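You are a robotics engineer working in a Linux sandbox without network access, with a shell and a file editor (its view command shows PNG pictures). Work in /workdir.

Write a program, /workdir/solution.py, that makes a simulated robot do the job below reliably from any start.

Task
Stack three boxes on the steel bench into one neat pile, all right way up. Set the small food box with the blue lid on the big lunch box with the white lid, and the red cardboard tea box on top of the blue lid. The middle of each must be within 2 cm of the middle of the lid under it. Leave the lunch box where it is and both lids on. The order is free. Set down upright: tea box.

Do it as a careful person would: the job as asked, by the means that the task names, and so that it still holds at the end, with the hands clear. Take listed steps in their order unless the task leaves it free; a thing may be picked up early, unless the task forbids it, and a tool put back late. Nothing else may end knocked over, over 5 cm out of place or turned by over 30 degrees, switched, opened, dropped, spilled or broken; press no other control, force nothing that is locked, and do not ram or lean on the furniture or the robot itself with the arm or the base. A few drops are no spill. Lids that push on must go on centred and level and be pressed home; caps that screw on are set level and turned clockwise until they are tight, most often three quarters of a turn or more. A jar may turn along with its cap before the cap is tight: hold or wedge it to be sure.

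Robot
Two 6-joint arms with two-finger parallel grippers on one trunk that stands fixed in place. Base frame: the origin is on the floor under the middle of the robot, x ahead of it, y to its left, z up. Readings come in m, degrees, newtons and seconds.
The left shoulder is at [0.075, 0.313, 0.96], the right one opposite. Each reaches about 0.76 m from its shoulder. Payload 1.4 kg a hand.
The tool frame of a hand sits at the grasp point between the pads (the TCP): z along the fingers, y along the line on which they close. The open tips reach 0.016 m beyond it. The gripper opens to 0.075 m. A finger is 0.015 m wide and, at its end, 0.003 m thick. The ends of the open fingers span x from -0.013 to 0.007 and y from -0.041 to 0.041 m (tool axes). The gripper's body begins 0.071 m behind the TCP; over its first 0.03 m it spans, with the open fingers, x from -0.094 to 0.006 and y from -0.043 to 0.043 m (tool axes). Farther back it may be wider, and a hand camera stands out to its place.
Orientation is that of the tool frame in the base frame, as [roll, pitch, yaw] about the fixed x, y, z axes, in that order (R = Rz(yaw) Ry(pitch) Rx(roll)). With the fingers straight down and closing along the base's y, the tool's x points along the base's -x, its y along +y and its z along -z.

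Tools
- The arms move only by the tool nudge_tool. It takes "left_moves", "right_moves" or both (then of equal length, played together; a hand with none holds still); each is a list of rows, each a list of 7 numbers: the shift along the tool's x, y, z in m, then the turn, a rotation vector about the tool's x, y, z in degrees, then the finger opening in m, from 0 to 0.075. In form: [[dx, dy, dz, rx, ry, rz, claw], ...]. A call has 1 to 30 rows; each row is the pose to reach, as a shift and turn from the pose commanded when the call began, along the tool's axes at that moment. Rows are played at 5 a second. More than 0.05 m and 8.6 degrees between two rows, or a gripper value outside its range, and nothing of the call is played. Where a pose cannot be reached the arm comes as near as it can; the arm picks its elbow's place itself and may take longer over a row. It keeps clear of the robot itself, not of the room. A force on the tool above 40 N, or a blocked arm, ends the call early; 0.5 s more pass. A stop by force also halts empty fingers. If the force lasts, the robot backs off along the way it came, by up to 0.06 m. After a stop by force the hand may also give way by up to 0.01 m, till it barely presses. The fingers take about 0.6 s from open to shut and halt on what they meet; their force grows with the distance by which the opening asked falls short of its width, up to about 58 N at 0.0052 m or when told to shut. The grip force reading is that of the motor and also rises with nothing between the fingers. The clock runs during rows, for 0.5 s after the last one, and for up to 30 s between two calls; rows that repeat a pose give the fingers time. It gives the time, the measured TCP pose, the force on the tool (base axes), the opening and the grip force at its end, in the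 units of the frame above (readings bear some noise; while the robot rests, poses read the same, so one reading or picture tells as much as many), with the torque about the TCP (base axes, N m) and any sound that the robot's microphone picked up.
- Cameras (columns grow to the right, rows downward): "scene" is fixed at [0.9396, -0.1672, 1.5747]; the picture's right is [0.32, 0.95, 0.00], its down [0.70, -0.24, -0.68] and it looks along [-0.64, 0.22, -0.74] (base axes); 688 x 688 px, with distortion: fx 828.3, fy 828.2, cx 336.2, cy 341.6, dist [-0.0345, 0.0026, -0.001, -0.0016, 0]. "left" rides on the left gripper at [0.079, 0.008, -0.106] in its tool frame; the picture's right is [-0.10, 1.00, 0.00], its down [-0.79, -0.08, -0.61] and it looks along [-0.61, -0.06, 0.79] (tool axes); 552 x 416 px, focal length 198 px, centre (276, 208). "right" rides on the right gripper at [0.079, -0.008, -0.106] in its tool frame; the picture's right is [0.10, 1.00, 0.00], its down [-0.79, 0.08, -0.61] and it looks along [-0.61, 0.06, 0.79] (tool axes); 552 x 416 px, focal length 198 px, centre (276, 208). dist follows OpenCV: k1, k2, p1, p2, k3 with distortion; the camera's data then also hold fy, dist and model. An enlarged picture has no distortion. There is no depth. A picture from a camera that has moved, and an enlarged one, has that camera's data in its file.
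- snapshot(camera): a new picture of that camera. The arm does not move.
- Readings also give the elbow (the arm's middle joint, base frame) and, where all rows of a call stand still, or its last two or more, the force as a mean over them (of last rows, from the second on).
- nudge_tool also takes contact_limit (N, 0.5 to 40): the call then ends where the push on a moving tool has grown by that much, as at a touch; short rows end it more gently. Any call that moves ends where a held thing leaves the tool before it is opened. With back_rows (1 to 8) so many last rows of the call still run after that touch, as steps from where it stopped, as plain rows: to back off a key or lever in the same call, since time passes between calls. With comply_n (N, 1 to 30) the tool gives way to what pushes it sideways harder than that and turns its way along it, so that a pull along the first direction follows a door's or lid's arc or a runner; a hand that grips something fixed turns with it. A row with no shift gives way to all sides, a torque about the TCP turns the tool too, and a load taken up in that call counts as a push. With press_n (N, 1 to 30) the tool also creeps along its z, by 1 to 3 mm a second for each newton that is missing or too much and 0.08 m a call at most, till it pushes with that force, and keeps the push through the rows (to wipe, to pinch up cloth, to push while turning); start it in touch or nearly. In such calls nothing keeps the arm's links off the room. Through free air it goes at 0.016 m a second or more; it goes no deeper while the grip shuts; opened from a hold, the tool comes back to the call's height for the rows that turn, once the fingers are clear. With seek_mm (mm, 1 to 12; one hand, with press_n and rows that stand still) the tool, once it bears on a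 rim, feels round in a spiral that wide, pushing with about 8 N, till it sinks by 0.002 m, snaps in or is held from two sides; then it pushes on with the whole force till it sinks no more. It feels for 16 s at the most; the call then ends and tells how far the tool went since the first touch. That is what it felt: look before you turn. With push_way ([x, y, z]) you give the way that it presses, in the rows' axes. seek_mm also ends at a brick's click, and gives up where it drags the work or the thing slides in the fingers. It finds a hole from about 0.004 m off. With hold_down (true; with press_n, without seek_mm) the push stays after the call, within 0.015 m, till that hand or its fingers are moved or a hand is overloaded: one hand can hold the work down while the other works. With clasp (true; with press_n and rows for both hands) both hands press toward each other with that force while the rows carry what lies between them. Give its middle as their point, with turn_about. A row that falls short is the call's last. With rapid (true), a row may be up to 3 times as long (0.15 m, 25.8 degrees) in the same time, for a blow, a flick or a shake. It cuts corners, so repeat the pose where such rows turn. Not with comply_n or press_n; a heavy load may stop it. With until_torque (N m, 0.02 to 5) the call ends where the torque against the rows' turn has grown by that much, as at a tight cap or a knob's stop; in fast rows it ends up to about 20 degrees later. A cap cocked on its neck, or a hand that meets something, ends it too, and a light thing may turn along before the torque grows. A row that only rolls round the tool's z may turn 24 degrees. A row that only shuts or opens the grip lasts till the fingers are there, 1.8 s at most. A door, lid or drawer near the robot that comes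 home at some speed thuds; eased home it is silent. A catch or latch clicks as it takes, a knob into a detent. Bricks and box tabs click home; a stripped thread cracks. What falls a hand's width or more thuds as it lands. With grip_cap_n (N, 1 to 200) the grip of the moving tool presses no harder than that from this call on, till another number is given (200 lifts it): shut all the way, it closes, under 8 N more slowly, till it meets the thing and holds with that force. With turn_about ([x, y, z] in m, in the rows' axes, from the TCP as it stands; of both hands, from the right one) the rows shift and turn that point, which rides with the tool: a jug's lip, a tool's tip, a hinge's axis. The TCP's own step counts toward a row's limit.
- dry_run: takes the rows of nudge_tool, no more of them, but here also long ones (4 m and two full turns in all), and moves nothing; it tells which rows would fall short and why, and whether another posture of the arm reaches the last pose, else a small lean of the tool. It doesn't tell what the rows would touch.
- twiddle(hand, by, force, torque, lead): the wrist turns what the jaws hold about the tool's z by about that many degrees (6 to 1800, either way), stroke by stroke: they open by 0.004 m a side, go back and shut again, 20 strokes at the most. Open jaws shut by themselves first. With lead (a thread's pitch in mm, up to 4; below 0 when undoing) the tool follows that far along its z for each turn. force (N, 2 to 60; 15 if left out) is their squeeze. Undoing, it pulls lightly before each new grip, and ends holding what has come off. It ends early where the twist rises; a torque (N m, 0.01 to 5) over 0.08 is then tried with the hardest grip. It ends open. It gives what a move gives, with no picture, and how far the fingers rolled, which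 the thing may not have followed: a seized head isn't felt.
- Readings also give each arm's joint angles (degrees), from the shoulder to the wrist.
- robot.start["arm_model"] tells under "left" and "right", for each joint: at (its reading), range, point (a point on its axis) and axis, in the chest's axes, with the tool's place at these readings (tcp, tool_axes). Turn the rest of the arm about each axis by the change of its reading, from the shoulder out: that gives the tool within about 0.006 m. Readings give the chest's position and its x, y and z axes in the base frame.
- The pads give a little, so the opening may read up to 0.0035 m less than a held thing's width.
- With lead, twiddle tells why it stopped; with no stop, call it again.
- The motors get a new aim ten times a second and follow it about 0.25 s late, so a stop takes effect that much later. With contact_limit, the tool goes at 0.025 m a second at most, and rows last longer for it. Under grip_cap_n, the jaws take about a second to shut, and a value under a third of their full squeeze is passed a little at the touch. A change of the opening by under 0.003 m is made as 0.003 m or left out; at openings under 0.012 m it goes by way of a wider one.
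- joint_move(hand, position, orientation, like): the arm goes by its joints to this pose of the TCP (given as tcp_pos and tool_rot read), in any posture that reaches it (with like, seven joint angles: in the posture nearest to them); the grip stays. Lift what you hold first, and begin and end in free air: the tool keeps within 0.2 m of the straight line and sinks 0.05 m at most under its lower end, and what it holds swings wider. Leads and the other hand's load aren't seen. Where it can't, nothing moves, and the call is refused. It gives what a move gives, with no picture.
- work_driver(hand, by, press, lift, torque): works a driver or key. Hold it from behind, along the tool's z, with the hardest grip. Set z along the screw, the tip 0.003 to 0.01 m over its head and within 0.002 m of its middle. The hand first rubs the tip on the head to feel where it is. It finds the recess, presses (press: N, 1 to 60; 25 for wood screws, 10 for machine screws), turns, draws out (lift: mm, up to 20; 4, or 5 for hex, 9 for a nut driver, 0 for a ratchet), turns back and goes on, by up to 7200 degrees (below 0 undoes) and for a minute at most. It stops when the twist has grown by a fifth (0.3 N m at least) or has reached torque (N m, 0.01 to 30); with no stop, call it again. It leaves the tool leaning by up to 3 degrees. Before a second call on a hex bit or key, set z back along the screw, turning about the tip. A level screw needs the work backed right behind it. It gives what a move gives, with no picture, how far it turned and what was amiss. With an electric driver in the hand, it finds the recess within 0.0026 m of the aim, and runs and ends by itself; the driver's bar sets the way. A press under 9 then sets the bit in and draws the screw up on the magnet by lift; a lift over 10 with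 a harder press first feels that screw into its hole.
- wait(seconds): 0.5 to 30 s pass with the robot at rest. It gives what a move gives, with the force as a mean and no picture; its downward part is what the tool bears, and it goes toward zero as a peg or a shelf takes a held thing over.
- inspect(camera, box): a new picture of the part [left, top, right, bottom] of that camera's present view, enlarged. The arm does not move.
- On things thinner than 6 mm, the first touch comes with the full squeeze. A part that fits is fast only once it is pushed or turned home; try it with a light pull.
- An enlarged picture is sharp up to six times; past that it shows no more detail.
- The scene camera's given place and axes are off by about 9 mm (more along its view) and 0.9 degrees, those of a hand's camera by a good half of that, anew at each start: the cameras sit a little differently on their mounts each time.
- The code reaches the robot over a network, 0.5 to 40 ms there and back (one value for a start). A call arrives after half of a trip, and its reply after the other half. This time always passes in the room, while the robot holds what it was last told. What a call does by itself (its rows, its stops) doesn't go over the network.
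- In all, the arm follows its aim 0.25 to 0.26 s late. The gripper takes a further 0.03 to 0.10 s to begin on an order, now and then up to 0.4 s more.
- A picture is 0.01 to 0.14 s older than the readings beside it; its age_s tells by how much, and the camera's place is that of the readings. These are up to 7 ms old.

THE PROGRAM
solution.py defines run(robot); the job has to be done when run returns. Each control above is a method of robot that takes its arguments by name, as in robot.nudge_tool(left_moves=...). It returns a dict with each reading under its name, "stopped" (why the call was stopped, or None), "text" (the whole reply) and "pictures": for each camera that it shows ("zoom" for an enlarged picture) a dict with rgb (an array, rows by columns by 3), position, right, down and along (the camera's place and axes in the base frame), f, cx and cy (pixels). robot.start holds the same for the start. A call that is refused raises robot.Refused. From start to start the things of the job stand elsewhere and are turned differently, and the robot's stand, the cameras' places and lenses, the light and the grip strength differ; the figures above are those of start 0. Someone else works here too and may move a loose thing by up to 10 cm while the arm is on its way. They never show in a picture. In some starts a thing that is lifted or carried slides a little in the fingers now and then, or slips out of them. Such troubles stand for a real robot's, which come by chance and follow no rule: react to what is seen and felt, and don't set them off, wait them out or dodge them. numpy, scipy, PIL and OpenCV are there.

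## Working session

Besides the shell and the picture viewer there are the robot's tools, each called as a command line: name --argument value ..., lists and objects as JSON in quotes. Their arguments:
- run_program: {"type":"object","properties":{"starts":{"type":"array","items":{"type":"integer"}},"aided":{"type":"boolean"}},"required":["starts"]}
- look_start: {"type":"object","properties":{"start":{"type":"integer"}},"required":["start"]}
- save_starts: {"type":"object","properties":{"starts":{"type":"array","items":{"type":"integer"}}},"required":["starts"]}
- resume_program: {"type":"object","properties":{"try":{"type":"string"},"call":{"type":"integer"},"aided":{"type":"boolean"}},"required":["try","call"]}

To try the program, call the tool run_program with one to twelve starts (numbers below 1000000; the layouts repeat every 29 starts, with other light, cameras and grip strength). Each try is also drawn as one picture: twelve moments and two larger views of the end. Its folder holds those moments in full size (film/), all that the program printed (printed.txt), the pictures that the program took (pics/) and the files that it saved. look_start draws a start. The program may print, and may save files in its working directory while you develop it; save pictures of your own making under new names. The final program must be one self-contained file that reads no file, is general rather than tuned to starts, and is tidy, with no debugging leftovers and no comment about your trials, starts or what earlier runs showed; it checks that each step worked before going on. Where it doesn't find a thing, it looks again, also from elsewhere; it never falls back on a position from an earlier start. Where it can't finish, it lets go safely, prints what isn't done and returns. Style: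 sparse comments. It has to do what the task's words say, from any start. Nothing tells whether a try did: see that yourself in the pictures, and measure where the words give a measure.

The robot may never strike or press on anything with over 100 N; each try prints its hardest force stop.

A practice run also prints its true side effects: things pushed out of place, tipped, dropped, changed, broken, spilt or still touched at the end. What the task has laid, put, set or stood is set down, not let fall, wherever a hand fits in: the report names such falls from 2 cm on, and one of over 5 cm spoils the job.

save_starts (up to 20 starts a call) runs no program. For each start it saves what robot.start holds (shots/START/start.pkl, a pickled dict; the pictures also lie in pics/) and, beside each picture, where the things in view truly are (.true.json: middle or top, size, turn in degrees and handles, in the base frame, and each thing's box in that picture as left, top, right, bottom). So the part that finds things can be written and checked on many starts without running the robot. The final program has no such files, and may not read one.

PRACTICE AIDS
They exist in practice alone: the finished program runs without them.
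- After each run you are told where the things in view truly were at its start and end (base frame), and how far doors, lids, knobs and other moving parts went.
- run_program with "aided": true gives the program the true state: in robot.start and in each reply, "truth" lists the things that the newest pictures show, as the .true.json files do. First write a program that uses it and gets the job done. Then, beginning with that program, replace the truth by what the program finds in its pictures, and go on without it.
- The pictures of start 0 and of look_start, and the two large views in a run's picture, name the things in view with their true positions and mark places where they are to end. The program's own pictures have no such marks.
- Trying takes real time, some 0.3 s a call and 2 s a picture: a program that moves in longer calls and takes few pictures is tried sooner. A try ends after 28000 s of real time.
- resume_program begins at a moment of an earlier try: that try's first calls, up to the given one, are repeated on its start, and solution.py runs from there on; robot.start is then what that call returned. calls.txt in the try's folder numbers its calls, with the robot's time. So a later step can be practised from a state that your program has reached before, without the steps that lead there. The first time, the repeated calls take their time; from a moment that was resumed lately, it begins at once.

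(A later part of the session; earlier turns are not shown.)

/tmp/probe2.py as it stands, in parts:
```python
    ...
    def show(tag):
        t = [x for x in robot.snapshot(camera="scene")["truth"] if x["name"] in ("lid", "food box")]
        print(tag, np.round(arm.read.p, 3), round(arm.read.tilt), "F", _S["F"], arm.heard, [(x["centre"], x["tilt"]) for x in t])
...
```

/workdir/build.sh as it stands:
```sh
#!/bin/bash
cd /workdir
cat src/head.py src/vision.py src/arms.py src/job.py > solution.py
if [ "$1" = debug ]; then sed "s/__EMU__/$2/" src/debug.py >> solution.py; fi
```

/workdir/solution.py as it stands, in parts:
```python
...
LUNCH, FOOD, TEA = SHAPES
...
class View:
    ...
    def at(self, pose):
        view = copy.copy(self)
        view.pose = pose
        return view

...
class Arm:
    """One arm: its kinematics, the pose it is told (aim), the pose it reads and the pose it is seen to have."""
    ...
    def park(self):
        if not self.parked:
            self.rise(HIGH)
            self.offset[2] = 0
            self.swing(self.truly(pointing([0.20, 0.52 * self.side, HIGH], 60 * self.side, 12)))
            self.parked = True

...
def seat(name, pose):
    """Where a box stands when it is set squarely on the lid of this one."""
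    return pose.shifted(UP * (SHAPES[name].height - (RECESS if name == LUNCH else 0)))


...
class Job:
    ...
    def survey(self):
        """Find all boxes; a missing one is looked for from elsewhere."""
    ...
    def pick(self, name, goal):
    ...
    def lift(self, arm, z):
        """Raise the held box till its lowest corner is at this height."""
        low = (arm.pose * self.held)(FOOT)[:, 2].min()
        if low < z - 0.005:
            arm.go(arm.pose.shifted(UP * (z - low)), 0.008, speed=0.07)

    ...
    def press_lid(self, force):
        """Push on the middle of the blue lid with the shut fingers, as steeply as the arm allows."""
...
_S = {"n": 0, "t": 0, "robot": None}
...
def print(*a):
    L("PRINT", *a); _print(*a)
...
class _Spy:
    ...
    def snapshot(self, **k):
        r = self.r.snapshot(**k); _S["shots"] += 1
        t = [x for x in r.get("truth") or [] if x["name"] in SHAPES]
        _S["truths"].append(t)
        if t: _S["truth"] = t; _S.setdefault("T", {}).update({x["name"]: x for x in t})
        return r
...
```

```bash
cd /workdir && ls runs | tail -20 && cat /tmp/probe2.py && cat mkprobe.py && cat src/debug.py
```

```text
033_start5017
033_start5018
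033_start5019
033_start5020
033_start5021
033_start5022
033_start5023
034_start5023
035_start5023
036_start5023
037_start5023
038_start5023
039_start5023
040_start5023
041_start5023
042_start5023
043_start5023
044_start5023
046_start5023
047_start5023


def run(robot):
    now = robot.start
    robot = _Spy(robot)
    robot.start = {'stopped': None, 'time_s': 0.0, 'left_tcp_pos': [0.2562, 0.4835, 1.0318], 'left_tool_rot': [177.7, 1.9, 179.8], 'left_wrist_force': [-0.3, -0.3, -0.2], 'left_ft_torque': [0.01, -0.05, 0.02], 'left_width': 0.0751, 'left_finger_force': 0.0, 'left_joint angles': [-37.0, 5.0, 0.0, 87.3, 84.9, 90.7, -37.1], 'left_elbow': [0.094, 0.3259, 1.223], 'right_tcp_pos': [0.2454, -0.1149, 1.0316], 'right_tool_rot': [-179.7, -0.8, -179.8], 'right_wrist_force': [-1.3, -0.2, -0.8], 'right_ft_torque': [-0.02, 0.01, -0.01], 'right_width': 0.0751, 'right_finger_force': 0.1, 'right_joint angles': [38.8, 6.7, 0.0, 85.8, 88.2, 89.7, 38.6], 'right_elbow': [0.1, -0.2678, 1.2219], 'chest position': [0.0, -0.0, 0.9599], 'chest axes': [[1.0, 0.0, 0.0], [0.0, 1.0, 0.0], [0.0, 0.0, 1.0]], 'pictures': {'scene': {'position': [0.8222, 0.3311, 1.6979], 'right': [-0.599, 0.8008, 0.0], 'down': [0.6313, 0.4722, -0.6152], 'along': [-0.4926, -0.3685, -0.7884], 'f': 839.0, 'cx': 336.2, 'cy': 341.6, 'fy': 838.9, 'dist': [-0.0345, 0.0026, -0.001, -0.0016, 0.0], 'model': 'radial', 'age_s': 0.085}, 'right': {'position': [0.1668, -0.1224, 1.1395], 'right': [-0.1014, 0.9949, -0.0043], 'down': [0.7943, 0.0835, 0.6017], 'along': [0.5989, 0.0576, -0.7987], 'f': 198.0, 'cx': 276.0, 'cy': 208.0, 'age_s': 0.063}, 'left': {'position': [0.1732, 0.4871, 1.136], 'right': [0.0983, 0.9943, 0.0415], 'down': [0.7664, -0.1022, 0.6341], 'along': [0.6347, -0.0306, -0.7721], 'f': 198.0, 'cx': 276.0, 'cy':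 208.0, 'age_s': 0.091}}, 'arm_model': {'left': {'at': [-36.98, 5.02, 0.0, 87.26, 84.88, 90.67, -37.12], 'range': [[-148.0, 173.0], [-88.0, 118.0], [0.0, 0.0], [2.0, 175.0], [-88.0, 88.0], [2.0, 178.0], [-118.0, 118.0]], 'point': [[0.06, 0.3, -0.0409], [0.076, 0.312, 0.0], [0.076, 0.312, 0.0], [0.0944, 0.3259, 0.263], [0.2919, 0.4746, 0.3132], [0.3263, 0.5006, 0.2412], [0.296, 0.4782, 0.204]], 'axis': [[0.0, 0.0, -1.0], [-0.6015, 0.7988, 0.0], [0.0, 0.0, 0.0], [-0.6015, 0.7988, 0.0], [-0.6015, 0.7988, 0.0], [0.7979, 0.6008, 0.0496], [-0.0326, -0.0392, 0.9987]], 'slides': [False, False, False, False, False, False, False], 'tcp': [0.2563, 0.4835, 0.0718], 'tool_axes': [[-0.9995, 0.0027, -0.0325], [0.0015, 0.9992, 0.0393], [0.0326, 0.0392, -0.9987]]}, 'right': {'at': [38.77, 6.71, 0.0, 85.82, 88.23, 89.75, 38.56], 'range': [[-148.0, 173.0], [-88.0, 118.0], [0.0, 0.0], [2.0, 175.0], [-88.0, 88.0], [2.0, 178.0], [-118.0, 118.0]], 'point': [[0.06, -0.3, -0.0409], [0.0756, -0.2875, 0.0], [0.0756, -0.2875, 0.0], [0.0996, -0.2681, 0.2622], [0.2925, -0.1132, 0.3113], [0.3226, -0.0891, 0.2368], [0.2913, -0.114, 0.202]], 'axis': [[0.0, 0.0, 1.0], [-0.6262, 0.7797, 0.0], [0.0, 0.0, 0.0], [-0.6262, 0.7797, 0.0], [-0.6262, 0.7797, 0.0], [-0.7796, -0.6261, 0.0133], [-0.0131, -0.0049, -0.9999]], 'slides': [False, False, False, False, False, False, False], 'tcp': [0.2456, -0.1148, 0.0716], 'tool_axes': [[-0.9999, -0.0036, 0.0132], [-0.0036, 1.0, -0.0048], [-0.0131, -0.0049, -0.9999]]}}}
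    for p in robot.start["pictures"].values(): p["rgb"] = np.full((20, 20, 3), 200, np.uint8)
    job = Job(robot)
    now = robot.wait(seconds=0.5)
    for a in job.arms.values():
        a.note(now); a.aim = a.read
    global scan
    _scan = scan
    seed = {LUNCH: Pose.upright(0.49, -0.01, 0.8, 90), FOOD: Pose.upright(0.494, -0.01, 0.866, 90), TEA: Pose.upright(0.426, -0.291, 0.8, 0)}
    scan = lambda views, expected: _scan(views, expected or seed)
    job.prepare(); job.survey(); job.lid_loose = True
    arm = job.arms["left"]
    def show(tag):
        t = [x for x in robot.snapshot(camera="scene")["truth"] if x["name"] in ("lid", "food box")]
        print(tag, np.round(arm.read.p, 3), round(arm.read.tilt), "F", _S["F"], arm.heard, [(x["centre"], x["tilt"]) for x in t])
    _move = Arm.move
    def move(self, *a, **k):
        if "press_n" in k: show("before")
        try: return _move(self, *a, **k)
        finally:
            if "press_n" in k: show("after")
    Arm.move = move
    for force in (14, 24):
        try: job.press_lid(force)
        except Trouble as e: print(e)
        arm.park(); show("parked")
        if not job.lid_loose: break
import sys
body='''

def run(robot):
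    s = robot.start
    R = Rotation.from_euler("xyz", s["left_tool_rot"], degrees=True).as_matrix()
    def show(tag, r):
        t = [x for x in robot.snapshot(camera="scene")["truth"] if x["name"] in ("lid", "food box") and x["size"][0] < 0.18]
        print(tag, r["left_tcp_pos"], r["left_width"], r["left_finger_force"], r.get("heard"), [(x["centre"], x["tilt"]) for x in t])
    for k, (dx, dz, claw) in enumerate(%s):
        d = R.T @ [dx, 0, -dz]
        show(k + 1, robot.nudge_tool(left_moves=[[*d, 0, 0, 0, claw]] * 3))
''' % sys.argv[1]
open('solution.py','w').write(open('src/head.py').read()+body)


# ---- debugging wrapper (development only)
import sys, time
np.set_printoptions(precision=3, suppress=True, linewidth=170)
_log = open("log.txt", "w")
_S = {"n": 0, "t": 0, "robot": None}
def L(*a):
    _log.write("%6.1f " % _S["t"] + " ".join(str(x) for x in a) + "\n"); _log.flush()
def _ps(p):
    return "None" if p is None else "%s y%.1f t%.1f" % (p.p, p.yaw, p.tilt)
_print = print
def print(*a):
    L("PRINT", *a); _print(*a)
def _wrap(cls, name, after=None, before=None):
    f = getattr(cls, name)
    def g(self, *a, **k):
        if before: before(self, a, k)
        r = f(self, *a, **k)
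        if after: after(self, a, k, r)
        return r
    setattr(cls, name, g)
def _note(self, a, k, r):
    _S["t"] = a[0]["time_s"]; _S["F"] = a[0][self.hand + "_wrist_force"]; _S["q"] = a[0][self.hand + "_joint angles"]; _S["T_"] = a[0][self.hand + "_ft_torque"]
    if a[0].get("stopped"): L("STOPPED", a[0]["stopped"])
    for line in a[0].get("text", "").splitlines():
        if "heard" in line.lower() or "short" in line.lower(): L("TEXT", line[:200], [k for k in a[0] if "hear" in k], a[0].get("heard"))
_wrap(Arm, "note", _note)
_wrap(Arm, "move", lambda s, a, k, r: _S.__setitem__("n", _S["n"] + 1))
def _go(s, a, k, r):
    L("  go", s.hand[0], "%d calls" % _S["n"], s.pose.p, "miss", np.round((a[0].p - s.pose.p) * 1000), "lag", np.round((s.aim.p - s.read.p) * 1000), "w", s.width, "F", _S["F"])
_wrap(Arm, "go", _go, lambda s, a, k: _S.__setitem__("n", 0))
_wrap(Arm, "calibrate", lambda s, a, k, r: L("calibrate", s.hand, np.round((s.mount.p - s.given_mount.p) * 1000, 1), _S.pop("best", [0, 0])[1]))
def _truth():
    t = _S.pop("truth", None)
    if t: L("      true", " | ".join("%s %s y%s t%s" % (x["name"][:4], x["centre"], x["yaw"], x["tilt"]) for x in t if x["name"] in SHAPES))
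_pics = []
_fit = fit
def fit(sights, *a, **k):
    r = _fit(sights, *a, **k)
    q = [support(c) for c in r]
    score = support(r) + 10 * len(r)
    if score > _S.get("best", (0,))[0]: _S["best"] = (score, np.round(q, 2), [(v, c.pose, sh, t.pose) for v, c, sh, t in sights])
    return r
def _save(tag):
    b = _S.pop("best", None)
    if not b: return 0
    ims = {}
    for view, cam, shape, pose in b[2]:
        im, U = ims.setdefault(id(view.rgb), (view.rgb[..., ::-1].astype(np.uint8).copy(), []))
        u = view.project(pose(shape.outline(pose.inv()(cam.p), 0.004)[0]), cam); U.append(u)
        for (x, y), f in zip(u, view.sample(view.free, u[None])[0] if len(u) else []):
            cv2.circle(im, (int(round(x)), int(round(y))), 0, (0, 255, 0) if f > .9 else (255, 0, 255), 2)
    for im, U in ims.values():
        U = [u for u in U if len(u) and (np.abs(u - np.array(im.shape[1::-1]) / 2) < np.array(im.shape[1::-1]) / 2).all(1).any()]
        U = np.clip(np.vstack(U + [np.zeros((0, 2))]), 0, im.shape[1::-1])
        if len(U):
            c, h = (U.min(0) + U.max(0)) / 2, min((U.max(0) - U.min(0)).max() / 2 + 30, 250)
            im = cv2.resize(cv2.getRectSubPix(im, (int(2 * h), int(2 * h)), tuple(map(float, c))), (360, 360))
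        cv2.putText(im, "%.0fs %s %s" % (_S["t"], tag[:4], np.round(b[1], 2)), (5, im.shape[0] - 8), 0, 0.5, (0, 255, 255), 1)
        cv2.imwrite("fit_%03d.jpg" % len(_pics), im); _pics.append(tag)
    return "%s #%d" % (np.round(b[1], 2), len(_pics) - 1)
import pickle
_shots = []
def _dump(job, tag, **k):
    state = dict(watcher=job.watcher and job.watcher.hand, at=job.at, scene=job.scene, held=job.held, gripped=job.gripped,
                 arms={h: dict(read=a.read, offset=a.offset.tolist(), twist=a.twist.tolist(), angles=a.angles.tolist(), parked=a.parked, mount=a.mount, width=a.width, claw=a.claw) for h, a in job.arms.items()}, t=_S["t"], **k)
    def plain(x):
        if isinstance(x, Pose): return ("pose", x.p.tolist(), x.R.tolist())
        if isinstance(x, dict): return {n: plain(v) for n, v in x.items()}
        return x
    _shots.append([tag, plain(state), _S["shots"]]); pickle.dump((_shots, _S["truths"]), open("states.pkl", "wb"))
_S["shots"] = 0; _S["truths"] = []
class _Spy:
    def __init__(self, r): self.r = r
    def __getattr__(self, n): return getattr(self.r, n)
    def snapshot(self, **k):
        r = self.r.snapshot(**k); _S["shots"] += 1
        t = [x for x in r.get("truth") or [] if x["name"] in SHAPES]
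        _S["truths"].append(t)
        if t: _S["truth"] = t; _S.setdefault("T", {}).update({x["name"]: x for x in t})
        return r
_run = run
def run(robot):
    try: _run(_Spy(robot))
    finally: pickle.dump((_shots, _S["truths"]), open("states.pkl", "wb"))
def _rel(job, name, under):
    T = _S.get("T", {})
    if name not in T or under not in T: return ""
    h = {FOOD: .030, LUNCH: .031, TEA: .039}
    est = job.at[name](UP * h[name]) - job.at[under](UP * h[under])
    return "RELERR %s tilt %.0f/%d" % (np.round((est - np.subtract(T[name]["centre"], T[under]["centre"])) * 1000), job.at[name].tilt, T[name]["tilt"])
def _located(which):
    f = getattr(Job, which)
    def g(self, arm, name):
        _S.pop("best", None); _dump(self, which, args=(name,))
        try:
            r = f(self, arm, name)
        except Trouble:
            L(which, "FAILED", name, _save(name)); _truth(); raise
        L(which, name, _ps(self.at[name]), r, "err", np.round((arm.pose.p - arm.read.p) * 1000), np.round(rotvec(arm.twist), 1)); _truth()
        return r
    setattr(Job, which, g)
_located("locate"); _located("home_in")
_wrap(Job, "follow", lambda s, a, k, r: _S.pop("best", None) if r else None)
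def _held(s, a, k, r):
    d = s.held * s.gripped.inv()
    L("held", a[1], "q", _save("held"), "w", a[0].width, "drot", np.round(rotvec(d.R), 1), "dp", np.round((d(TIP / 2) - TIP / 2) * 1000), "=>", _ps(a[0].pose * s.held), "err", np.round(a[0].offset * 1000), _rel(s, a[1], a[2]) if len(a) > 2 and a[2] else ""); _truth()
_wrap(Job, "check_hold", _held, lambda s, a, k: (_S.pop("best", None), _dump(s, "hold", args=a[1:])))
_wrap(Job, "pick", lambda s, a, k, r: L("picked", a[0], "w", s.arms[GRIPS[a[0]].hand].width, "q", np.round(_S["q"])))
_wrap(Job, "plan_grip", lambda s, a, k, r: L("plan", a[0], "dip %.0f" % (r[0].tilt - 90), "heading %.0f" % np.degrees(np.arctan2(r[0].R[1, 2], r[0].R[0, 2]))))
_wrap(Job, "set_down", lambda s, a, k, r: L("set down", a[0], _ps(a[1]), "tool", _ps(s.arms[GRIPS[a[0]].hand].pose), "q", np.round(_S["q"])))
_wrap(Arm, "shift", lambda s, a, k, r: L("    shift", np.round(a[0] * 1000), "->", np.round(s.pose.p * 1000, 1), "lag", np.round((s.aim.p - s.read.p) * 1000), "F", _S["F"], "read z %.4f tilt %.1f w %.4f" % (s.read.p[2], s.read.tilt, s.width), "T", _S["T_"]))
_wrap(Arm, "lower", None, lambda s, a, k: L("  lower to %.4f" % a[0]))
_align = align
def align(*a, **k):
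    _S.pop("best", None); t0 = time.process_time()
    r = _align(*a, **k); L("  align", bool(r[0]), "own %.2f" % r[1], _save("align"), "%.1fs" % (time.process_time() - t0)); return r
_wrap(Job, "watch", lambda s, a, k, r: L("watch", a[0].hand, bool(s.watcher), "err", np.round(a[0].offset * 1000), np.round(rotvec(a[0].twist), 1)))
_search = search
def search(view, name, *a):
    r = _search(view, name, *a); L("    search", name, "q %.2f" % r[0], _ps(r[1])); return r
_track = track
def track(view, name, *a):
    r = _track(view, name, *a); L("    track", name, "q %.2f" % r[0], _ps(r[1])); return r
def _surveyed(s, a, k, r):
    L("survey", " | ".join(n[:4] + " " + _ps(p) for n, p in s.at.items()), "offsets %.0f %.0f" % (s.offset(FOOD, LUNCH) * 1000, s.offset(TEA, FOOD) * 1000), _rel(s, FOOD, LUNCH), _rel(s, TEA, FOOD)); _truth()
_wrap(Job, "survey", _surveyed, lambda s, a, k: _dump(s, "survey", args=a))

EMULATE = "__EMU__"
_transfer = Job.transfer
def _emulated(self, name, under, goal):
    n = _S[name] = _S.get(name, 0) + 1
    rng = np.random.default_rng(int(np.asarray(self.robot.start["pictures"]["scene"]["rgb"]).sum()) + len(name))
    a = rng.uniform(0, 6.28); d = np.array([np.cos(a), np.sin(a), 0])
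    if n == 1 and EMULATE == "off":
        _carry = Job.carry
        def carry(s, *args): return _carry(s, *args).shifted(d * 0.022)
        Job.carry = carry; L("EMULATE off", d)
        try: return _transfer(self, name, under, goal)
        finally: Job.carry = _carry
    if n == 1 and EMULATE == "shuffle":
        old = self.at[name]
        for _ in range(400):
            a = rng.uniform(0, 6.28); d = np.array([np.cos(a), np.sin(a), 0]) * rng.uniform(0.06, 0.1)
            if name == FOOD and d[0] > -0.03 and _ < 200: continue
            new = Pose.upright(*(old.p + d), old.yaw + rng.uniform(-15, 15))
            pts = new(SHAPES[name].points)
            if not all(outline_distance(p.inv()(pts)[:, :2], SHAPES[m].half, 0.01).min() > 0.02 for m, p in self.at.items() if m != name): continue
            if pts[:, 0].max() > self.at[LUNCH].p[0] + (0.085 if name == TEA else 0.12): continue
            try: self.plan_grip(name, new); break
            except Trouble: pass
        L("EMULATE shuffle", name, d, _ps(new))
        _transfer(self, name, None, new); self.survey()
        with suppress(Trouble): self.watch(self.other(self.arms[GRIPS[name].hand]))
        L("EMULATE shuffled", name, _ps(self.at[name])); self.at[name] = old; goal = seat(under, self.at[under])
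    if n == 1 and EMULATE == "moved":
        with suppress(Trouble): self.watch(self.other(self.arms[GRIPS[name].hand]))
        which = name if rng.random() < 0.6 else under
        for _ in range(200):
            a = rng.uniform(0, 6.28); d = np.array([np.cos(a), np.sin(a), 0]) * rng.uniform(0.04, 0.1)
            new = Pose.upright(*(self.at[which].p + d), self.at[which].yaw + rng.uniform(-20, 20))
            pts = new(SHAPES[which].points)
            if pts[:, 0].min() > 0.33 and all(outline_distance(p.inv()(pts)[:, :2], SHAPES[m].half, 0.01).min() > 0.012 for m, p in self.at.items() if m != which and abs(p.p[2] - new.p[2]) < .01): break
        if which == FOOD and name == TEA: self.at[LUNCH] = new * self.at[FOOD].inv() * self.at[LUNCH]
        self.at[which] = new; goal = seat(under, self.at[under]); L("EMULATE moved", which, d)
    return _transfer(self, name, under, goal)
Job.transfer = _emulated
```

```bash
cd /workdir && cat src/vision.py
```

```text
def ring(half_length, half_width, radius, z, steps=6):
    points = []
    for k, (sx, sy) in enumerate([(1, 1), (-1, 1), (-1, -1), (1, -1)]):
        for a in np.radians(90 * k + np.linspace(0, 90, steps)):
            points.append([sx * (half_length - radius) + radius * np.cos(a),
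                           sy * (half_width - radius) + radius * np.sin(a), z])
    return np.array(points)


class Shape:
    """The coloured skin of a thing, lofted through rings from the bottom up."""

    def __init__(self, colour, rings, capped=True, blind=None):
        self.colour, self.blind = colour, blind
        self.points = np.vstack(rings)
        self.half = np.abs(self.points[:, :2]).max(0)
        self.height = self.points[:, 2].max()
        n = len(rings[0])
        self.faces = [[k * n + i, k * n + (i + 1) % n, (k + 1) * n + (i + 1) % n, (k + 1) * n + i]
                      for k in range(len(rings) - 1) for i in range(n)]
        if capped:
            self.faces.append(list(range(len(self.points) - n, len(self.points))))
        corners = [self.points[f] for f in self.faces]
        self.centres = np.array([c.mean(0) for c in corners])
        self.normals = np.array([np.cross(c, np.roll(c, -1, 0)).sum(0) for c in corners])
        owner = {(a, b): k for k, f in enumerate(self.faces) for a, b in zip(f, f[1:] + f[:1])}
        self.edges = np.array([(a, b, k, owner.get((b, a), -1)) for (a, b), k in owner.items()])

    def facing(self, eye):
        return ((eye - self.centres) * self.normals).sum(1) > 0

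    def outline(self, eye, spacing):
        """Points and directions along the border of the faces that are seen from eye."""
        front = np.append(self.facing(eye), False)
        edges = self.edges[front[self.edges[:, 2]] & ~front[self.edges[:, 3]]]
        a, d = self.points[edges[:, 0]], self.points[edges[:, 1]] - self.points[edges[:, 0]]
        length = np.linalg.norm(d, axis=1)
        ends = np.cumsum(length)
        s = np.arange(spacing / 2, ends[-1] if len(ends) else 0, spacing)
        k = np.searchsorted(ends, s)
        along = d[k] / length[k, None]
        points = a[k] + along * (s - ends[k] + length[k])[:, None]
        if self.colour == "white":
            # A shaded skirt leaves the edge of the bright top as the only clear one.
            low = points[:, 2] < self.height - RIM + 1e-6
            points, along = np.vstack([points, points[low] + UP * (RIM - 0.003)]), np.vstack([along, along[low]])
        shown = ~self.blind(*np.abs(points.T))
        return points[shown], along[shown]


def lid(colour, length, width, top, tab):
    a, b, r = length / 2, width / 2, CORNER
    rings = [ring(a - inset, b - inset, r - inset, top - depth)
             for inset, depth in [(0, RIM), (0, 0.004), (0.001, 0.0012), (0.004, 0)]]
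    return Shape(colour, rings, blind=lambda x, y, z: (y < tab) & (x > a - 0.01) & (z < top - 0.012))


def finger(side, opening):
    rings = []
    for z, back, thick in [(-0.070, -0.094, 0.023), (-0.055, -0.094, 0.023), (-0.037, -0.052, 0.016),
                           (-0.012, -0.030, 0.007), (0.016, -0.006, 0.003)]:
        lo, hi = sorted([side * opening / 2, side * (opening / 2 + thick)])
        rings.append(np.array([[0.006, hi, z], [back, hi, z], [back, lo, z], [0.006, lo, z]]))
    return Shape("dark", rings, blind=lambda x, y, z: z > 0.03)


def block(*spans):
    return np.array(list(itertools.product(*spans)))


def hand_parts(opening):
    """Corner points of convex pieces that make up a hand, in its tool frame."""
    parts = [finger(side, opening).points[k:k + 8] for side in (-1, 1) for k in range(0, 16, 4)]
    return parts + [block((-0.094, 0.007), (-0.052, 0.052), (-0.090, -0.060)),
                    block((-0.075, -0.012), (-0.030, 0.030), (-0.180, -0.090))]


CORNER, RIM, RECESS = 0.029, 0.017, 0.004
SHAPES = {
    "lunch box": lid("white", 0.200, 0.135, 0.070, tab=0.040),
    "food box": lid("blue", 0.170, 0.098, 0.068, tab=0.034),
    "tea box": Shape("red", [ring(0.0685, 0.031, 0.002, 0.001, 2), ring(0.0675, 0.029, 0.002, 0.051, 2),
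                             ring(0.067, 0.024, 0.002, 0.077, 2)], capped=False,
                     blind=lambda x, y, z: (x > 0.06) & (y < 0.028) & (z < 0.01)),
}
LUNCH, FOOD, TEA = SHAPES
CAMERA = block((0.070, 0.102), (-0.022, 0.022), (-0.135, -0.103))
FIXED = [1e-6] * 6
WIDE, FINE = (0.012, 0.008, 0.005, 0.003, 0.002, 0.002), (0.004, 0.003, 0.002, 0.002)
ON_PLANE = [0.03, 0.03, 1e-6, 1e-6, 1e-6, 8]
SWELL = 0.7


def ramp(v, lo, hi):
    return np.clip((v - lo) / (hi - lo), 0, 1)


def balanced(rgb):
    """A picture without its colour cast, with its brightest unclipped parts taken for white."""
    pixels = np.clip(rgb[::3, ::3].reshape(-1, 3), 1, None)
    brightness = pixels.min(1) * (pixels.max(1) < 250)
    bright = pixels[brightness >= np.percentile(brightness, 90)]
    white = np.median(bright / bright[:, 1:2], axis=0)
    return np.minimum(rgb / white, 255 / white.max())


def likeness(colour, rgb):
    r, g, b = rgb[..., 0], rgb[..., 1], rgb[..., 2]
    if colour == "blue":
        return ramp((b - r) / (b + r + 20), 0.02, 0.14) * ramp((b - g) / (b + g + 20), 0.01, 0.045)
    if colour == "red":
        return ramp((r - g) / (r + g + 15), 0.13, 0.38) * ramp((g - b) / (r + 15), 0.18, 0.08)
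    if colour == "white":
        return ramp(g, 60, 190) * ramp((rgb.max(-1) - rgb.min(-1)) / (g + 20), 0.30, 0.16)
    return ramp(rgb.mean(-1), 150, 20)


class View:
    """A picture with the pose of its camera (x right, y down, z along the view)."""

    def __init__(self, picture):
        self.rgb = balanced(np.asarray(picture["rgb"], np.float32))
        self.f = np.array([picture["f"], picture.get("fy", picture["f"])], float)
        self.centre = np.array([picture["cx"], picture["cy"]], float) - 0.5
        self.dist = picture.get("dist")
        axes = np.column_stack([picture["right"], picture["down"], picture["along"]])
        self.pose = Pose(picture["position"], Rotation.from_matrix(axes).as_matrix())
        self.slack, self.pivot = FIXED, None
        self.free = np.ones(self.rgb.shape[:2], np.float32)
        self.likes = {shape.colour: likeness(shape.colour, self.rgb[::2, ::2]) for shape in SHAPES.values()}

    def camera(self):
        return Body(self.pose, self.slack, pivot=self.pivot)

    def at(self, pose):
        view = copy.copy(self)
        view.pose = pose
        return view

    def project(self, points, pose=None):
        d = (pose or self.pose).inv()(points)
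        uv = d[..., :2] / np.maximum(d[..., 2:], 1e-3)
        if self.dist is not None:
            k1, k2, p1, p2, _ = self.dist
            x, y = np.clip(uv[..., 0], -1, 1), np.clip(uv[..., 1], -1, 1)
            r2 = x * x + y * y
            k = k1 * r2 + k2 * r2 * r2
            uv = uv + np.stack([x * k + 2 * p1 * x * y + p2 * (r2 + 2 * x * x),
                                y * k + p1 * (r2 + 2 * y * y) + 2 * p2 * x * y], -1)
        return np.clip(uv * self.f + self.centre, -2e4, 2e4)

    def on_plane(self, pixel, z):
        ray = self.pose.R @ np.append((pixel - self.centre) / self.f, 1.0)
        return self.pose.p + ray * (z - self.pose.p[2]) / min(ray[2], -1e-3)

    def sample(self, image, pixels):
        pixels = pixels.astype(np.float32)
        return cv2.remap(image, pixels[..., 0], pixels[..., 1], cv2.INTER_LINEAR)

    def without(self, hulls):
        view = copy.copy(self)
        view.free = self.free.copy()
        for points in hulls:
            view.hide(points)
        return view

    def hide(self, points, margin=2):
        points = points[self.pose.inv()(points)[:, 2] > 0.01]
        if len(points) > 2:
            hull = cv2.convexHull(self.project(points).astype(np.int32))
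            cv2.fillConvexPoly(self.free, hull, 0.0)
            cv2.polylines(self.free, [hull], True, 0.0, 2 * margin + 1)

    def silhouette(self, shape, pose, camera=None):
        """The shape's pixels, at half the picture's size."""
        camera = camera or self.pose
        mask = np.zeros(self.free[::2, ::2].shape, np.uint8)
        if camera.inv()(pose(shape.points))[:, 2].min() < 0.02:
            return mask
        pixels = np.round(self.project(pose(shape.points), camera) * 4).astype(np.int32)
        for k in np.flatnonzero(shape.facing(pose.inv()(camera.p))):
            cv2.fillConvexPoly(mask, pixels[shape.faces[k]], 1, shift=3)
        return mask


def find_edges(view, camera, shape, pose, reach):
    """Search for the colour's edge across the outline.

    Returns, for each point: its place, the way across, a pixel's size there, the distance to the edge,
    how clear the edge is and how well the point is in view.
    """
    local, along = shape.outline(pose.inv()(camera.p), 0.003)
    points = pose(local)
    if len(points) == 0:
        return points, points, *np.zeros((4, 0))
    pixels = view.project(points, camera)
    slopes = np.stack([view.project(points + 1e-4 * e, camera) - pixels for e in np.eye(3)], -1) / 1e-4
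    tangent = np.einsum("nij,nj->ni", slopes, along @ pose.R.T)
    length = np.linalg.norm(tangent, axis=1) + 1e-9
    tangent /= length[:, None]
    normal = np.column_stack([-tangent[:, 1], tangent[:, 0]])
    gradient = np.einsum("ni,nij->nj", normal, slopes)
    scale = np.linalg.norm(gradient, axis=1) + 1e-9
    pitch = np.clip(0.0005 * scale, 0.5, 1.5)
    half = int(np.clip(reach * np.median(scale / pitch), 3, 60))
    steps = np.arange(-half - 5, half + 6)
    line = pixels[:, None] + (steps[None] * pitch[:, None])[..., None] * normal[:, None]
    rgb = sum(view.sample(view.rgb, line + k * (pitch[:, None] * tangent)[:, None]) for k in (-3, -1.5, 0, 1.5, 3)) / 5
    free = view.sample(view.free, line) > 0.99
    like = likeness(shape.colour, rgb)
    change = np.linalg.norm(gaussian_filter1d(rgb, 1.0, axis=1, order=1), axis=2)
    i = np.arange(5, len(steps) - 5)
    inside = (like[:, i - 3] + like[:, i - 5]) / 2
    drop = inside - (like[:, i + 3] + like[:, i + 5]) / 2
    strength = change[:, i] ** 2 / (change[:, i] ** 2 + 20)
    score = strength * inside * (0.5 + 0.5 * np.clip(3 * drop, -1, 1) if shape.colour == "white" else drop)
    score *= (change[:, i] >= change[:, i - 1]) & (change[:, i] >= change[:, i + 1])
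    score *= free[:, i - 5] & free[:, i] & free[:, i + 5]
    best = (score * (1 - 0.5 * (steps[i] / half) ** 2)).argmax(1)
    rows, j = np.arange(len(best)), best + 5
    lo, mid, hi = change[rows, j - 1], change[rows, j], change[rows, j + 1]
    offset = (steps[j] + np.clip(0.5 * (lo - hi) / np.minimum(lo - 2 * mid + hi, -1e-6), -0.5, 0.5)) * pitch
    seen = free[:, half + 5] * np.clip(length / scale, 0, 1)
    clear = ramp(score[rows, best], 0.04, 0.22) * seen
    return points, gradient / scale[:, None], 1 / scale, offset / scale, clear, seen


class Body:
    """A pose that a fit may adjust, about a pivot and within a slack in x, y, z (m) and about them (degrees).

    Pose, pivot, slack and the likeliest pose are given in the frame of the body that carries this one.
    """

    def __init__(self, pose, slack=FIXED, carrier=None, pivot=None, likeliest=None):
        self.local, self.carrier, self.likeliest = pose, carrier, likeliest or pose
        self.slack = np.array(slack) * np.repeat([1, np.pi / 180], 3)
        self.pivot = np.zeros(3) if pivot is None else self.likeliest.inv()(pivot)
        self.chain = [self] + (carrier.chain if carrier else [])

    @property
    def frame(self):
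        return self.carrier.pose if self.carrier else ORIGIN

    @property
    def pose(self):
        return self.frame * self.local

    def strain(self):
        shift = self.local(self.pivot) - self.likeliest(self.pivot)
        return np.append(shift, np.radians(rotvec(self.local.R @ self.likeliest.R.T))) / self.slack

    def sway(self, points, ways):
        """How far points that ride on this body go along their ways for each slack's worth of change."""
        R = self.frame.R
        return np.hstack([ways @ R, np.cross(points - self.pose(self.pivot), ways) @ R]) * self.slack

    def adjust(self, step):
        step = step * self.slack
        self.local = self.local.turned(turn(np.degrees(step[3:])), self.local(self.pivot)).shifted(step[:3])


def fit(sights, reaches=WIDE):
    """Adjust cameras and things to the pictures' edges; a sight is (view, camera, shape, thing).

    Returns, for each sight, how many points of the outline met an edge and how many were in view.
    """
    bodies = list(dict.fromkeys(body for _, camera, _, thing in sights for body in camera.chain + thing.chain))
    for reach in reaches:
        rows, gaps, weights, spans = [], [], [], []
        for (view, camera, shape, thing), own in zip(sights, np.eye(len(sights))):
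            points, ways, pixel, gap, weight, seen = find_edges(view, camera.pose, shape, thing.pose, reach)
            sways = [((body in thing.chain) - (body in camera.chain)) * body.sway(points, ways) for body in bodies]
            # Blur and glare swell or shrink a whole outline, which must not be taken for a change of distance.
            rows.append(np.hstack(sways + [np.outer(SWELL * pixel, own)]))
            gaps.append(gap)
            weights.append(weight)
            spans.append(seen)
        J, gap, weight = np.vstack(rows), np.concatenate(gaps), np.concatenate(weights)
        strain = np.concatenate([body.strain() for body in bodies] + [np.zeros(len(sights))])
        step = np.zeros(len(strain))
        for tolerance in reach * np.array([1.0, 0.6, 0.4, 0.3, 0.25, 0.25]):
            w = weight / (1 + ((gap - J @ step) / tolerance) ** 2) ** 2 / max(0.0015, reach / 3) ** 2
            step = np.linalg.solve(J.T @ (J * w[:, None]) + np.eye(len(step)), J.T @ (w * gap) - strain)
        for body, part in zip(bodies, step[:-len(sights)].reshape(-1, 6)):
            body.adjust(part)
    return np.array([[w @ np.exp(-(g / 0.003) ** 4), s.sum()] for g, w, s in zip(gaps, weights, spans)])


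def support(counts):
    met, seen = np.reshape(counts, (-1, 2)).sum(0)
    return met / (seen + 15)


def find_lid(view, shape, base, near=None, count=3):
    """Rough upright poses of a lid, best first, from a top view of the picture."""
    cell = 0.003
    xs, ys = np.arange(0.18, 0.82, cell), np.arange(-0.70, 0.60, cell)
    if near is not None:
        xs, ys = (np.arange(c - 0.3, c + 0.3, cell) for c in near[:2])
    grid = np.stack([*np.meshgrid(xs, ys), np.full((len(ys), len(xs)), base + shape.height - 0.004)], -1)
    pixels = view.project(grid)
    rgb = view.sample(cv2.GaussianBlur(view.rgb, (0, 0), 1.0), pixels)
    free = cv2.erode((view.sample(view.free, pixels) > 0.99).astype(np.float32), np.ones((3, 3)))
    like = likeness(shape.colour, rgb)
    gx, gy = (cv2.Sobel(rgb, cv2.CV_32F, dx, 1 - dx) / 8 for dx in (1, 0))
    size = np.sqrt((gx * gx + gy * gy).sum(2))
    edge = size / (size + 6) * free
    cos2, sin2 = (gx * gx - gy * gy).sum(2) / (size ** 2 + 1), (2 * gx * gy).sum(2) / (size ** 2 + 1)
    plain = ramp(like, 0.1, 0.6 if shape.colour == "blue" else 1.0) * (1 - ramp(size, 10, 30)) * free
    n = int((np.hypot(*shape.half) + 0.015) / cell)
    u, v = np.meshgrid(*[np.arange(-n, n + 1) * cell] * 2)

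    def mean(image, kernel):
        return cv2.filter2D(image, -1, (kernel / np.abs(kernel).sum()).astype(np.float32),
                            borderType=cv2.BORDER_CONSTANT)

    best, best_yaw = np.zeros_like(like), np.zeros_like(like)
    for yaw in range(0, 180, 6):
        d = outline_distance(np.stack([u, v], -1) @ turn([0, 0, yaw])[:2, :2], shape.half, CORNER)
        rim, core = np.exp(-(d / 0.004) ** 2), 1.0 * (d < -0.006)
        way = 2 * np.arctan2(*np.gradient(d))
        shown = mean(free, core)
        filled = mean(plain, core) / (shown + 0.05)
        border = mean(edge * cos2, rim * np.cos(way)) * np.abs(rim * np.cos(way)).sum() / rim.sum()
        border += mean(edge * sin2, rim * np.sin(way)) * np.abs(rim * np.sin(way)).sum() / rim.sum()
        score = filled ** 2 * np.maximum(border, 0) / (mean(free, rim) + 0.25) * (shown > 0.2)
        best_yaw[score > best] = yaw
        best = np.maximum(best, score)
    if near is not None:
        best *= np.linalg.norm(grid[..., :2] - near[:2], axis=-1) < 0.18
    found, least = [], max(0.02, 0.65 * best.max())
    for _ in range(count):
        i, j = np.unravel_index(best.argmax(), best.shape)
        if best[i, j] > least:
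            found.append(Pose.upright(xs[j], ys[i], base, best_yaw[i, j]))
        cv2.circle(best, (int(j), int(i)), 10, 0, -1)
    return found


def outline_distance(xy, half, radius):
    q = np.abs(xy) - (np.asarray(half) - radius)
    return np.linalg.norm(np.maximum(q, 0), axis=-1) + np.minimum(q.max(-1), 0) - radius


def find_tea(view, base):
    """Rough upright poses of the tea box at the largest red patches."""
    red = cv2.morphologyEx((likeness("red", view.rgb) * view.free > 0.6).astype(np.uint8),
                           cv2.MORPH_CLOSE, np.ones((5, 5), np.uint8))
    _, _, stats, centres = cv2.connectedComponentsWithStats(red)
    areas, found = stats[1:, cv2.CC_STAT_AREA], []
    for k in [k for k in np.argsort(-areas)[:3] if areas[k] > max(60, areas.max() / 5)]:
        x, y, _ = view.on_plane(centres[k + 1], base + 0.045)
        if 0.15 < x < 0.85 and abs(y) < 0.75:
            found += [pose for yaw in range(0, 180, 15) for pose in around(Pose.upright(x, y, base, yaw), 0.06, 0.015)]
    return found


def around(pose, reach, step, angles=(0,)):
    steps = np.arange(-round(reach / step), round(reach / step) + 1) * step
    return [Pose(pose.p + [dx, dy, 0], turn([0, 0, angle]) @ pose.R)
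            for dx in steps for dy in steps for angle in angles if np.hypot(dx, dy) <= reach + 1e-6]


def contrast(view, shape, pose):
    """How well the silhouette stands out from its surroundings in the shape's colour."""
    inside = view.silhouette(shape, pose)
    x, y, w, h = cv2.boundingRect(inside)
    window = np.s_[max(y - 6, 0):y + h + 6, max(x - 6, 0):x + w + 6]
    like, free, inside = view.likes[shape.colour][window], view.free[::2, ::2][window], inside[window]
    outside = (cv2.dilate(inside, np.ones((11, 11), np.uint8)) - inside) * free
    inside = inside * free
    return (like * inside).sum() / (inside.sum() + 50) - (like * outside).sum() / (outside.sum() + 1)


def shortlist(views, shape, poses, count):
    return sorted(poses, key=lambda pose: -sum(contrast(view, shape, pose) for view in views))[:count]


Match = namedtuple("Match", "quality pose", defaults=(0.0, None))


def better(favoured, other, margin=1.0):
    return other if other.quality > margin * favoured.quality else favoured


def colour_match(views, cameras, shape, pose):
    """How well the silhouettes are filled with the shape's colour and, for red, how little of it is left over."""
    area = inside = nearby = 0
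    for view, camera in zip(views, cameras):
        mask, free = view.silhouette(shape, pose, camera), view.free[::2, ::2]
        like = ramp(view.likes[shape.colour], 0.1, 0.5) * free
        area, inside = area + (mask * free).sum(), inside + (mask * like).sum()
        nearby += (cv2.dilate(mask, np.ones((25, 25), np.uint8)) * like).sum()
    share = inside / (nearby + 1) if shape.colour == "red" else 1
    return ramp(inside / (area + 30), 0.2, 0.6) * ramp(share, 0.3, 0.85)


def match(views, shape, poses, reaches=WIDE):
    """The best fit of a standing thing from several first guesses."""
    best = Match()
    for guess in poses:
        cameras, thing = [view.camera() for view in views], Body(guess, ON_PLANE)
        counts = fit([(view, camera, shape, thing) for view, camera in zip(views, cameras)], reaches)
        quality = support(counts) * colour_match(views, [camera.pose for camera in cameras], shape, thing.pose)
        best = better(best, Match(quality, thing.pose))
    return best
```

```bash
cd /workdir && ls runs/047_start5023 runs/046_start5023 && cat runs/047_start5023/printed.txt | cut -c1-400 && tail -40 runs/047_start5023/calls.txt | cut -c1-220; cat runs/047_start5023/log.txt | cut -c1-200 | tail -60
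```

```text
runs/046_start5023:
calls.txt
film
film.png
fit_000.jpg
fit_001.jpg
fit_002.jpg
fit_003.jpg
fit_004.jpg
log.txt
pics
printed.txt
solution.py
states.pkl

runs/047_start5023:
calls.txt
film
film.png
fit_000.jpg
fit_001.jpg
fit_002.jpg
log.txt
pics
printed.txt
solution.py
states.pkl
before [ 0.49  -0.024  0.964] 149 F [5.8, -3.4, 4.2]  [([0.494, -0.01, 0.896], 0), ([0.49, -0.01, 0.861], 0), ([0.494, -0.01, 0.927], 0)]
after [ 0.492 -0.026  0.962] 145 F [-0.1, 0.7, 12.3]  [([0.498, -0.014, 0.896], 0), ([0.493, -0.012, 0.861], 0), ([0.498, -0.014, 0.926], 0)]
parked [0.201 0.524 1.042] 167 F [3.4, 3.7, 3.6]  [([0.499, -0.014, 0.896], 0), ([0.493, -0.012, 0.861], 0), ([0.499, -0.014, 0.927], 0)]
the left arm was stopped (stopped in row 2 (left hand): the force on the tool passed its limit at 40 N (the readings are from after the stop); the commanded pose is now the measured one)
parked [0.202 0.524 1.042] 167 F [1.0, 1.4, 1.7]  [([0.51, -0.02, 0.896], 0), ([0.494, -0.013, 0.861], 0), ([0.51, -0.02, 0.927], 0)]
72 71.3 s joint_move
73 71.3 s snapshot
74 72.3 s joint_move
75 72.3 s snapshot
76 74.0 s joint_move
77 74.0 s snapshot
78 74.4 s snapshot
79 76.3 s joint_move
80 78.0 s nudge_tool
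81 78.0 s snapshot
82 78.6 s snapshot
83 78.7 s snapshot
84 84.2 s joint_move
85 88.1 s nudge_tool
86 88.1 s snapshot
87 88.1 s snapshot
88 89.2 s snapshot
89 91.8 s nudge_tool
90 93.5 s nudge_tool
91 94.7 s nudge_tool
92 95.6 s nudge_tool
93 95.6 s snapshot
94 99.1 s nudge_tool
95 99.1 s snapshot
96 101.0 s nudge_tool
97 102.3 s nudge_tool
98 104.0 s joint_move
99 104.0 s snapshot
100 105.9 s joint_move
101 107.2 s nudge_tool
102 107.2 s snapshot
103 107.3 s snapshot
104 108.5 s snapshot
105 110.8 s nudge_tool
106 111.8 s nudge_tool
107 112.7 s nudge_tool
108 113.4 s nudge_tool
109 115.1 s nudge_tool
110 116.8 s joint_move
111 116.9 s snapshot
  68.2 calibrate right [-10.7   4.8  10. ] [0.65 0.7 ]
  72.3 calibrate left [ 3.  -2.5  3.8] [0.69 0.68]
  74.0     track lunch box q 0.65 [ 0.492 -0.013  0.8  ] y88.8 t0.0
  74.0     track food box q 0.60 [ 0.495 -0.014  0.866] y88.6 t0.0
  74.0     track tea box q 0.66 [ 0.418 -0.295  0.8  ] y-1.0 t0.0
  74.0     track lunch box q 0.65 [ 0.487 -0.014  0.8  ] y88.9 t0.0
  74.0     track food box q 0.70 [ 0.486 -0.021  0.866] y88.7 t0.0
  74.0     track tea box q 0.69 [ 0.413 -0.303  0.8  ] y-0.8 t0.0
  78.0   align True own 0.90 [0.88 0.79 0.37] #0 0.5s
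  78.0 watch right True err [-10.   4.   3.] [-0.1 -3.1  1.6]
  78.0     track lunch box q 0.78 [ 0.486 -0.014  0.8  ] y88.9 t0.0
  78.0     track food box q 0.49 [ 0.486 -0.021  0.866] y88.8 t0.0
  78.0     search food box q 0.47 [ 0.491 -0.014  0.866] y88.4 t0.0
  78.0     track tea box q 0.53 [ 0.413 -0.303  0.8  ] y-0.9 t0.0
  78.0 survey lunc [ 0.486 -0.014  0.8  ] y88.9 t0.0 | food [ 0.486 -0.021  0.866] y88.8 t0.0 | tea  [ 0.413 -0.303  0.8  ] y-0.9 t0.0 offsets 7 inf RELERR [-5. -7. -0.] tilt 0/0 RELERR [-5. -0.  0.] 
  78.0       true food [0.494, -0.01, 0.896] y-90.0 t0 | tea  [0.426, -0.291, 0.839] y0.0 t0 | lunc [0.49, -0.01, 0.831] y-90.0 t0
  78.0 watch right True err [-10.   4.   3.] [-0.1 -3.1  1.6]
  88.1     track food box q 0.44 [ 0.486 -0.021  0.866] y88.6 t0.0
  88.1   align True own 0.79 [0.85 0.79 0.61] #1 0.6s
  88.1     track food box q 0.80 [ 0.486 -0.021  0.866] y88.6 t0.0
  88.1 locate food box [ 0.486 -0.021  0.866] y88.8 t0.0 True err [ -7.   6. -18.] [ 0.8  5.9 -1.2]
  88.1       true food [0.494, -0.01, 0.896] y-90.0 t0 | tea  [0.426, -0.291, 0.839] y0.0 t0 | lunc [0.49, -0.01, 0.831] y-90.0 t0
  91.8   go l 1 calls [ 0.481 -0.017  0.968] miss [-1.  0.  1.] lag [ 0. -1. -0.] w 0.0 F [-6.2, 5.9, -3.9]
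  91.8   lower to 0.9437
  93.5 TEXT heard: snap ['heard'] snap
  93.5     shift [ -0.  -0. -18.] -> [483. -18. 946.] lag [-1. -0.  3.] F [7.1, -3.5, 2.2] read z 0.9642 tilt 149.6 w 0.0000 T [0.01, 0.09, 0.08]
  94.7     shift [-0. -0. -4.] -> [482.7 -17.9 945.9] lag [-1. -0. -1.] F [5.8, -4.9, 3.3] read z 0.9641 tilt 149.1 w 0.0000 T [0.04, 0.12, 0.0]
  95.6     shift [-0. -0. -4.] -> [482.7 -17.6 945.6] lag [-1. -1. -4.] F [5.8, -3.4, 4.2] read z 0.9638 tilt 148.8 w 0.0000 T [0.07, 0.12, 0.03]
  95.6 PRINT before [ 0.49  -0.024  0.964] 149 F [5.8, -3.4, 4.2]  [([0.494, -0.01, 0.896], 0), ([0.49, -0.01, 0.861], 0), ([0.494, -0.01, 0.927], 0)]
  99.1 PRINT after [ 0.492 -0.026  0.962] 145 F [-0.1, 0.7, 12.3]  [([0.498, -0.014, 0.896], 0), ([0.493, -0.012, 0.861], 0), ([0.498, -0.014, 0.926], 0)]
 104.0 PRINT parked [0.201 0.524 1.042] 167 F [3.4, 3.7, 3.6]  [([0.499, -0.014, 0.896], 0), ([0.493, -0.012, 0.861], 0), ([0.499, -0.014, 0.927], 0)]
 104.0 watch right True err [-10.   4.   3.] [-0.1 -3.1  1.6]
 107.2     track food box q 0.45 [ 0.496 -0.018  0.866] y88.2 t0.0
 107.2   align True own 0.78 [0.86 0.78 0.61] #2 0.7s
 107.2     track food box q 0.78 [ 0.486 -0.021  0.866] y88.9 t0.0
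 107.2 locate food box [ 0.486 -0.021  0.866] y88.8 t0.0 True err [-11.   9. -18.] [ 0.6  6.  -1.4]
 107.2       true food [0.499, -0.014, 0.896] y-90.0 t0 | tea  [0.426, -0.291, 0.839] y0.0 t0 | lunc [0.493, -0.012, 0.831] y-90.0 t0
 110.8 TEXT left hand out of reach, approached as far as the arm can: row 5 (row 5: the arm can't take that pose from this posture; short by 0.007 m and 1.0 degrees) [] None
 111.8 TEXT left hand out of reach, approached as far as the arm can: row 2 (row 2: the arm can't take that pose from this posture; short by 0.009 m and 2.0 degrees) [] None
 112.7 TEXT left hand out of reach, approached as far as the arm can: row 2 (row 2: the arm can't take that pose from this posture; short by 0.009 m and 4.0 degrees) [] None
 113.4 STOPPED stopped in row 2 (left hand): the force on the tool passed its limit at 40 N (the readings are from after the stop); the commanded pose is now the measured one
 113.4 TEXT left hand out of reach, approached as far as the arm can: row 1 (row 1: the arm can't take that pose from this posture; short by 0.003 m and 2.0 degrees) [] None
 113.4 PRINT the left arm was stopped (stopped in row 2 (left hand): the force on the tool passed its limit at 40 N (the readings are from after the stop); the commanded pose is now the measured one)
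 116.8 PRINT parked [0.202 0.524 1.042] 167 F [1.0, 1.4, 1.7]  [([0.51, -0.02, 0.896], 0), ([0.494, -0.013, 0.861], 0), ([0.51, -0.02, 0.927], 0)]
```

```bash
cd /workdir && python - <<'E'
import re
s=open('/tmp/probe2.py').read()
i=s.index('    def show(tag):')
s=s[:i]+'''    def show(tag):
        t = [x for x in robot.snapshot(camera="scene")["truth"] if x["name"] in ("lid", "food box")]
        print(tag, np.round(arm.read.p, 3), round(arm.read.tilt), "F", _S["F"], "heard:", arm.heard)
        for x in t: print("    ", {k: v for k, v in x.items() if k not in ("box", "handles")})
    show("start")
    _move = Arm.move
    def move(self, *a, **k):
        if "press_n" in k: show("before"); return
        return _move(self, *a, **k)
    Arm.move = move
    job.press_lid(0)
    arm.park(); show("parked")
    Arm.move = _move
    arm.heard = ""
    job.survey()
    job.pick(FOOD, seat(LUNCH, job.at[LUNCH])); show("picked")
    job.lift(arm, job.at[FOOD].p[2] + 0.03); show("lifted")
'''
open('/tmp/probe3.py','w').write(s)
E
./build.sh debug; cat /tmp/probe3.py >> solution.py; sed -n 55,66p runs/033_start5023/calls.txt
```

```text
55 51.6 s nudge_tool
56 52.7 s nudge_tool
57 53.8 s nudge_tool
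58 54.8 s nudge_tool
59 56.9 s nudge_tool
60 58.0 s nudge_tool
61 59.1 s nudge_tool
62 60.4 s nudge_tool
63 62.1 s nudge_tool
64 63.9 s joint_move
65 63.9 s snapshot
66 64.0 s snapshot
```

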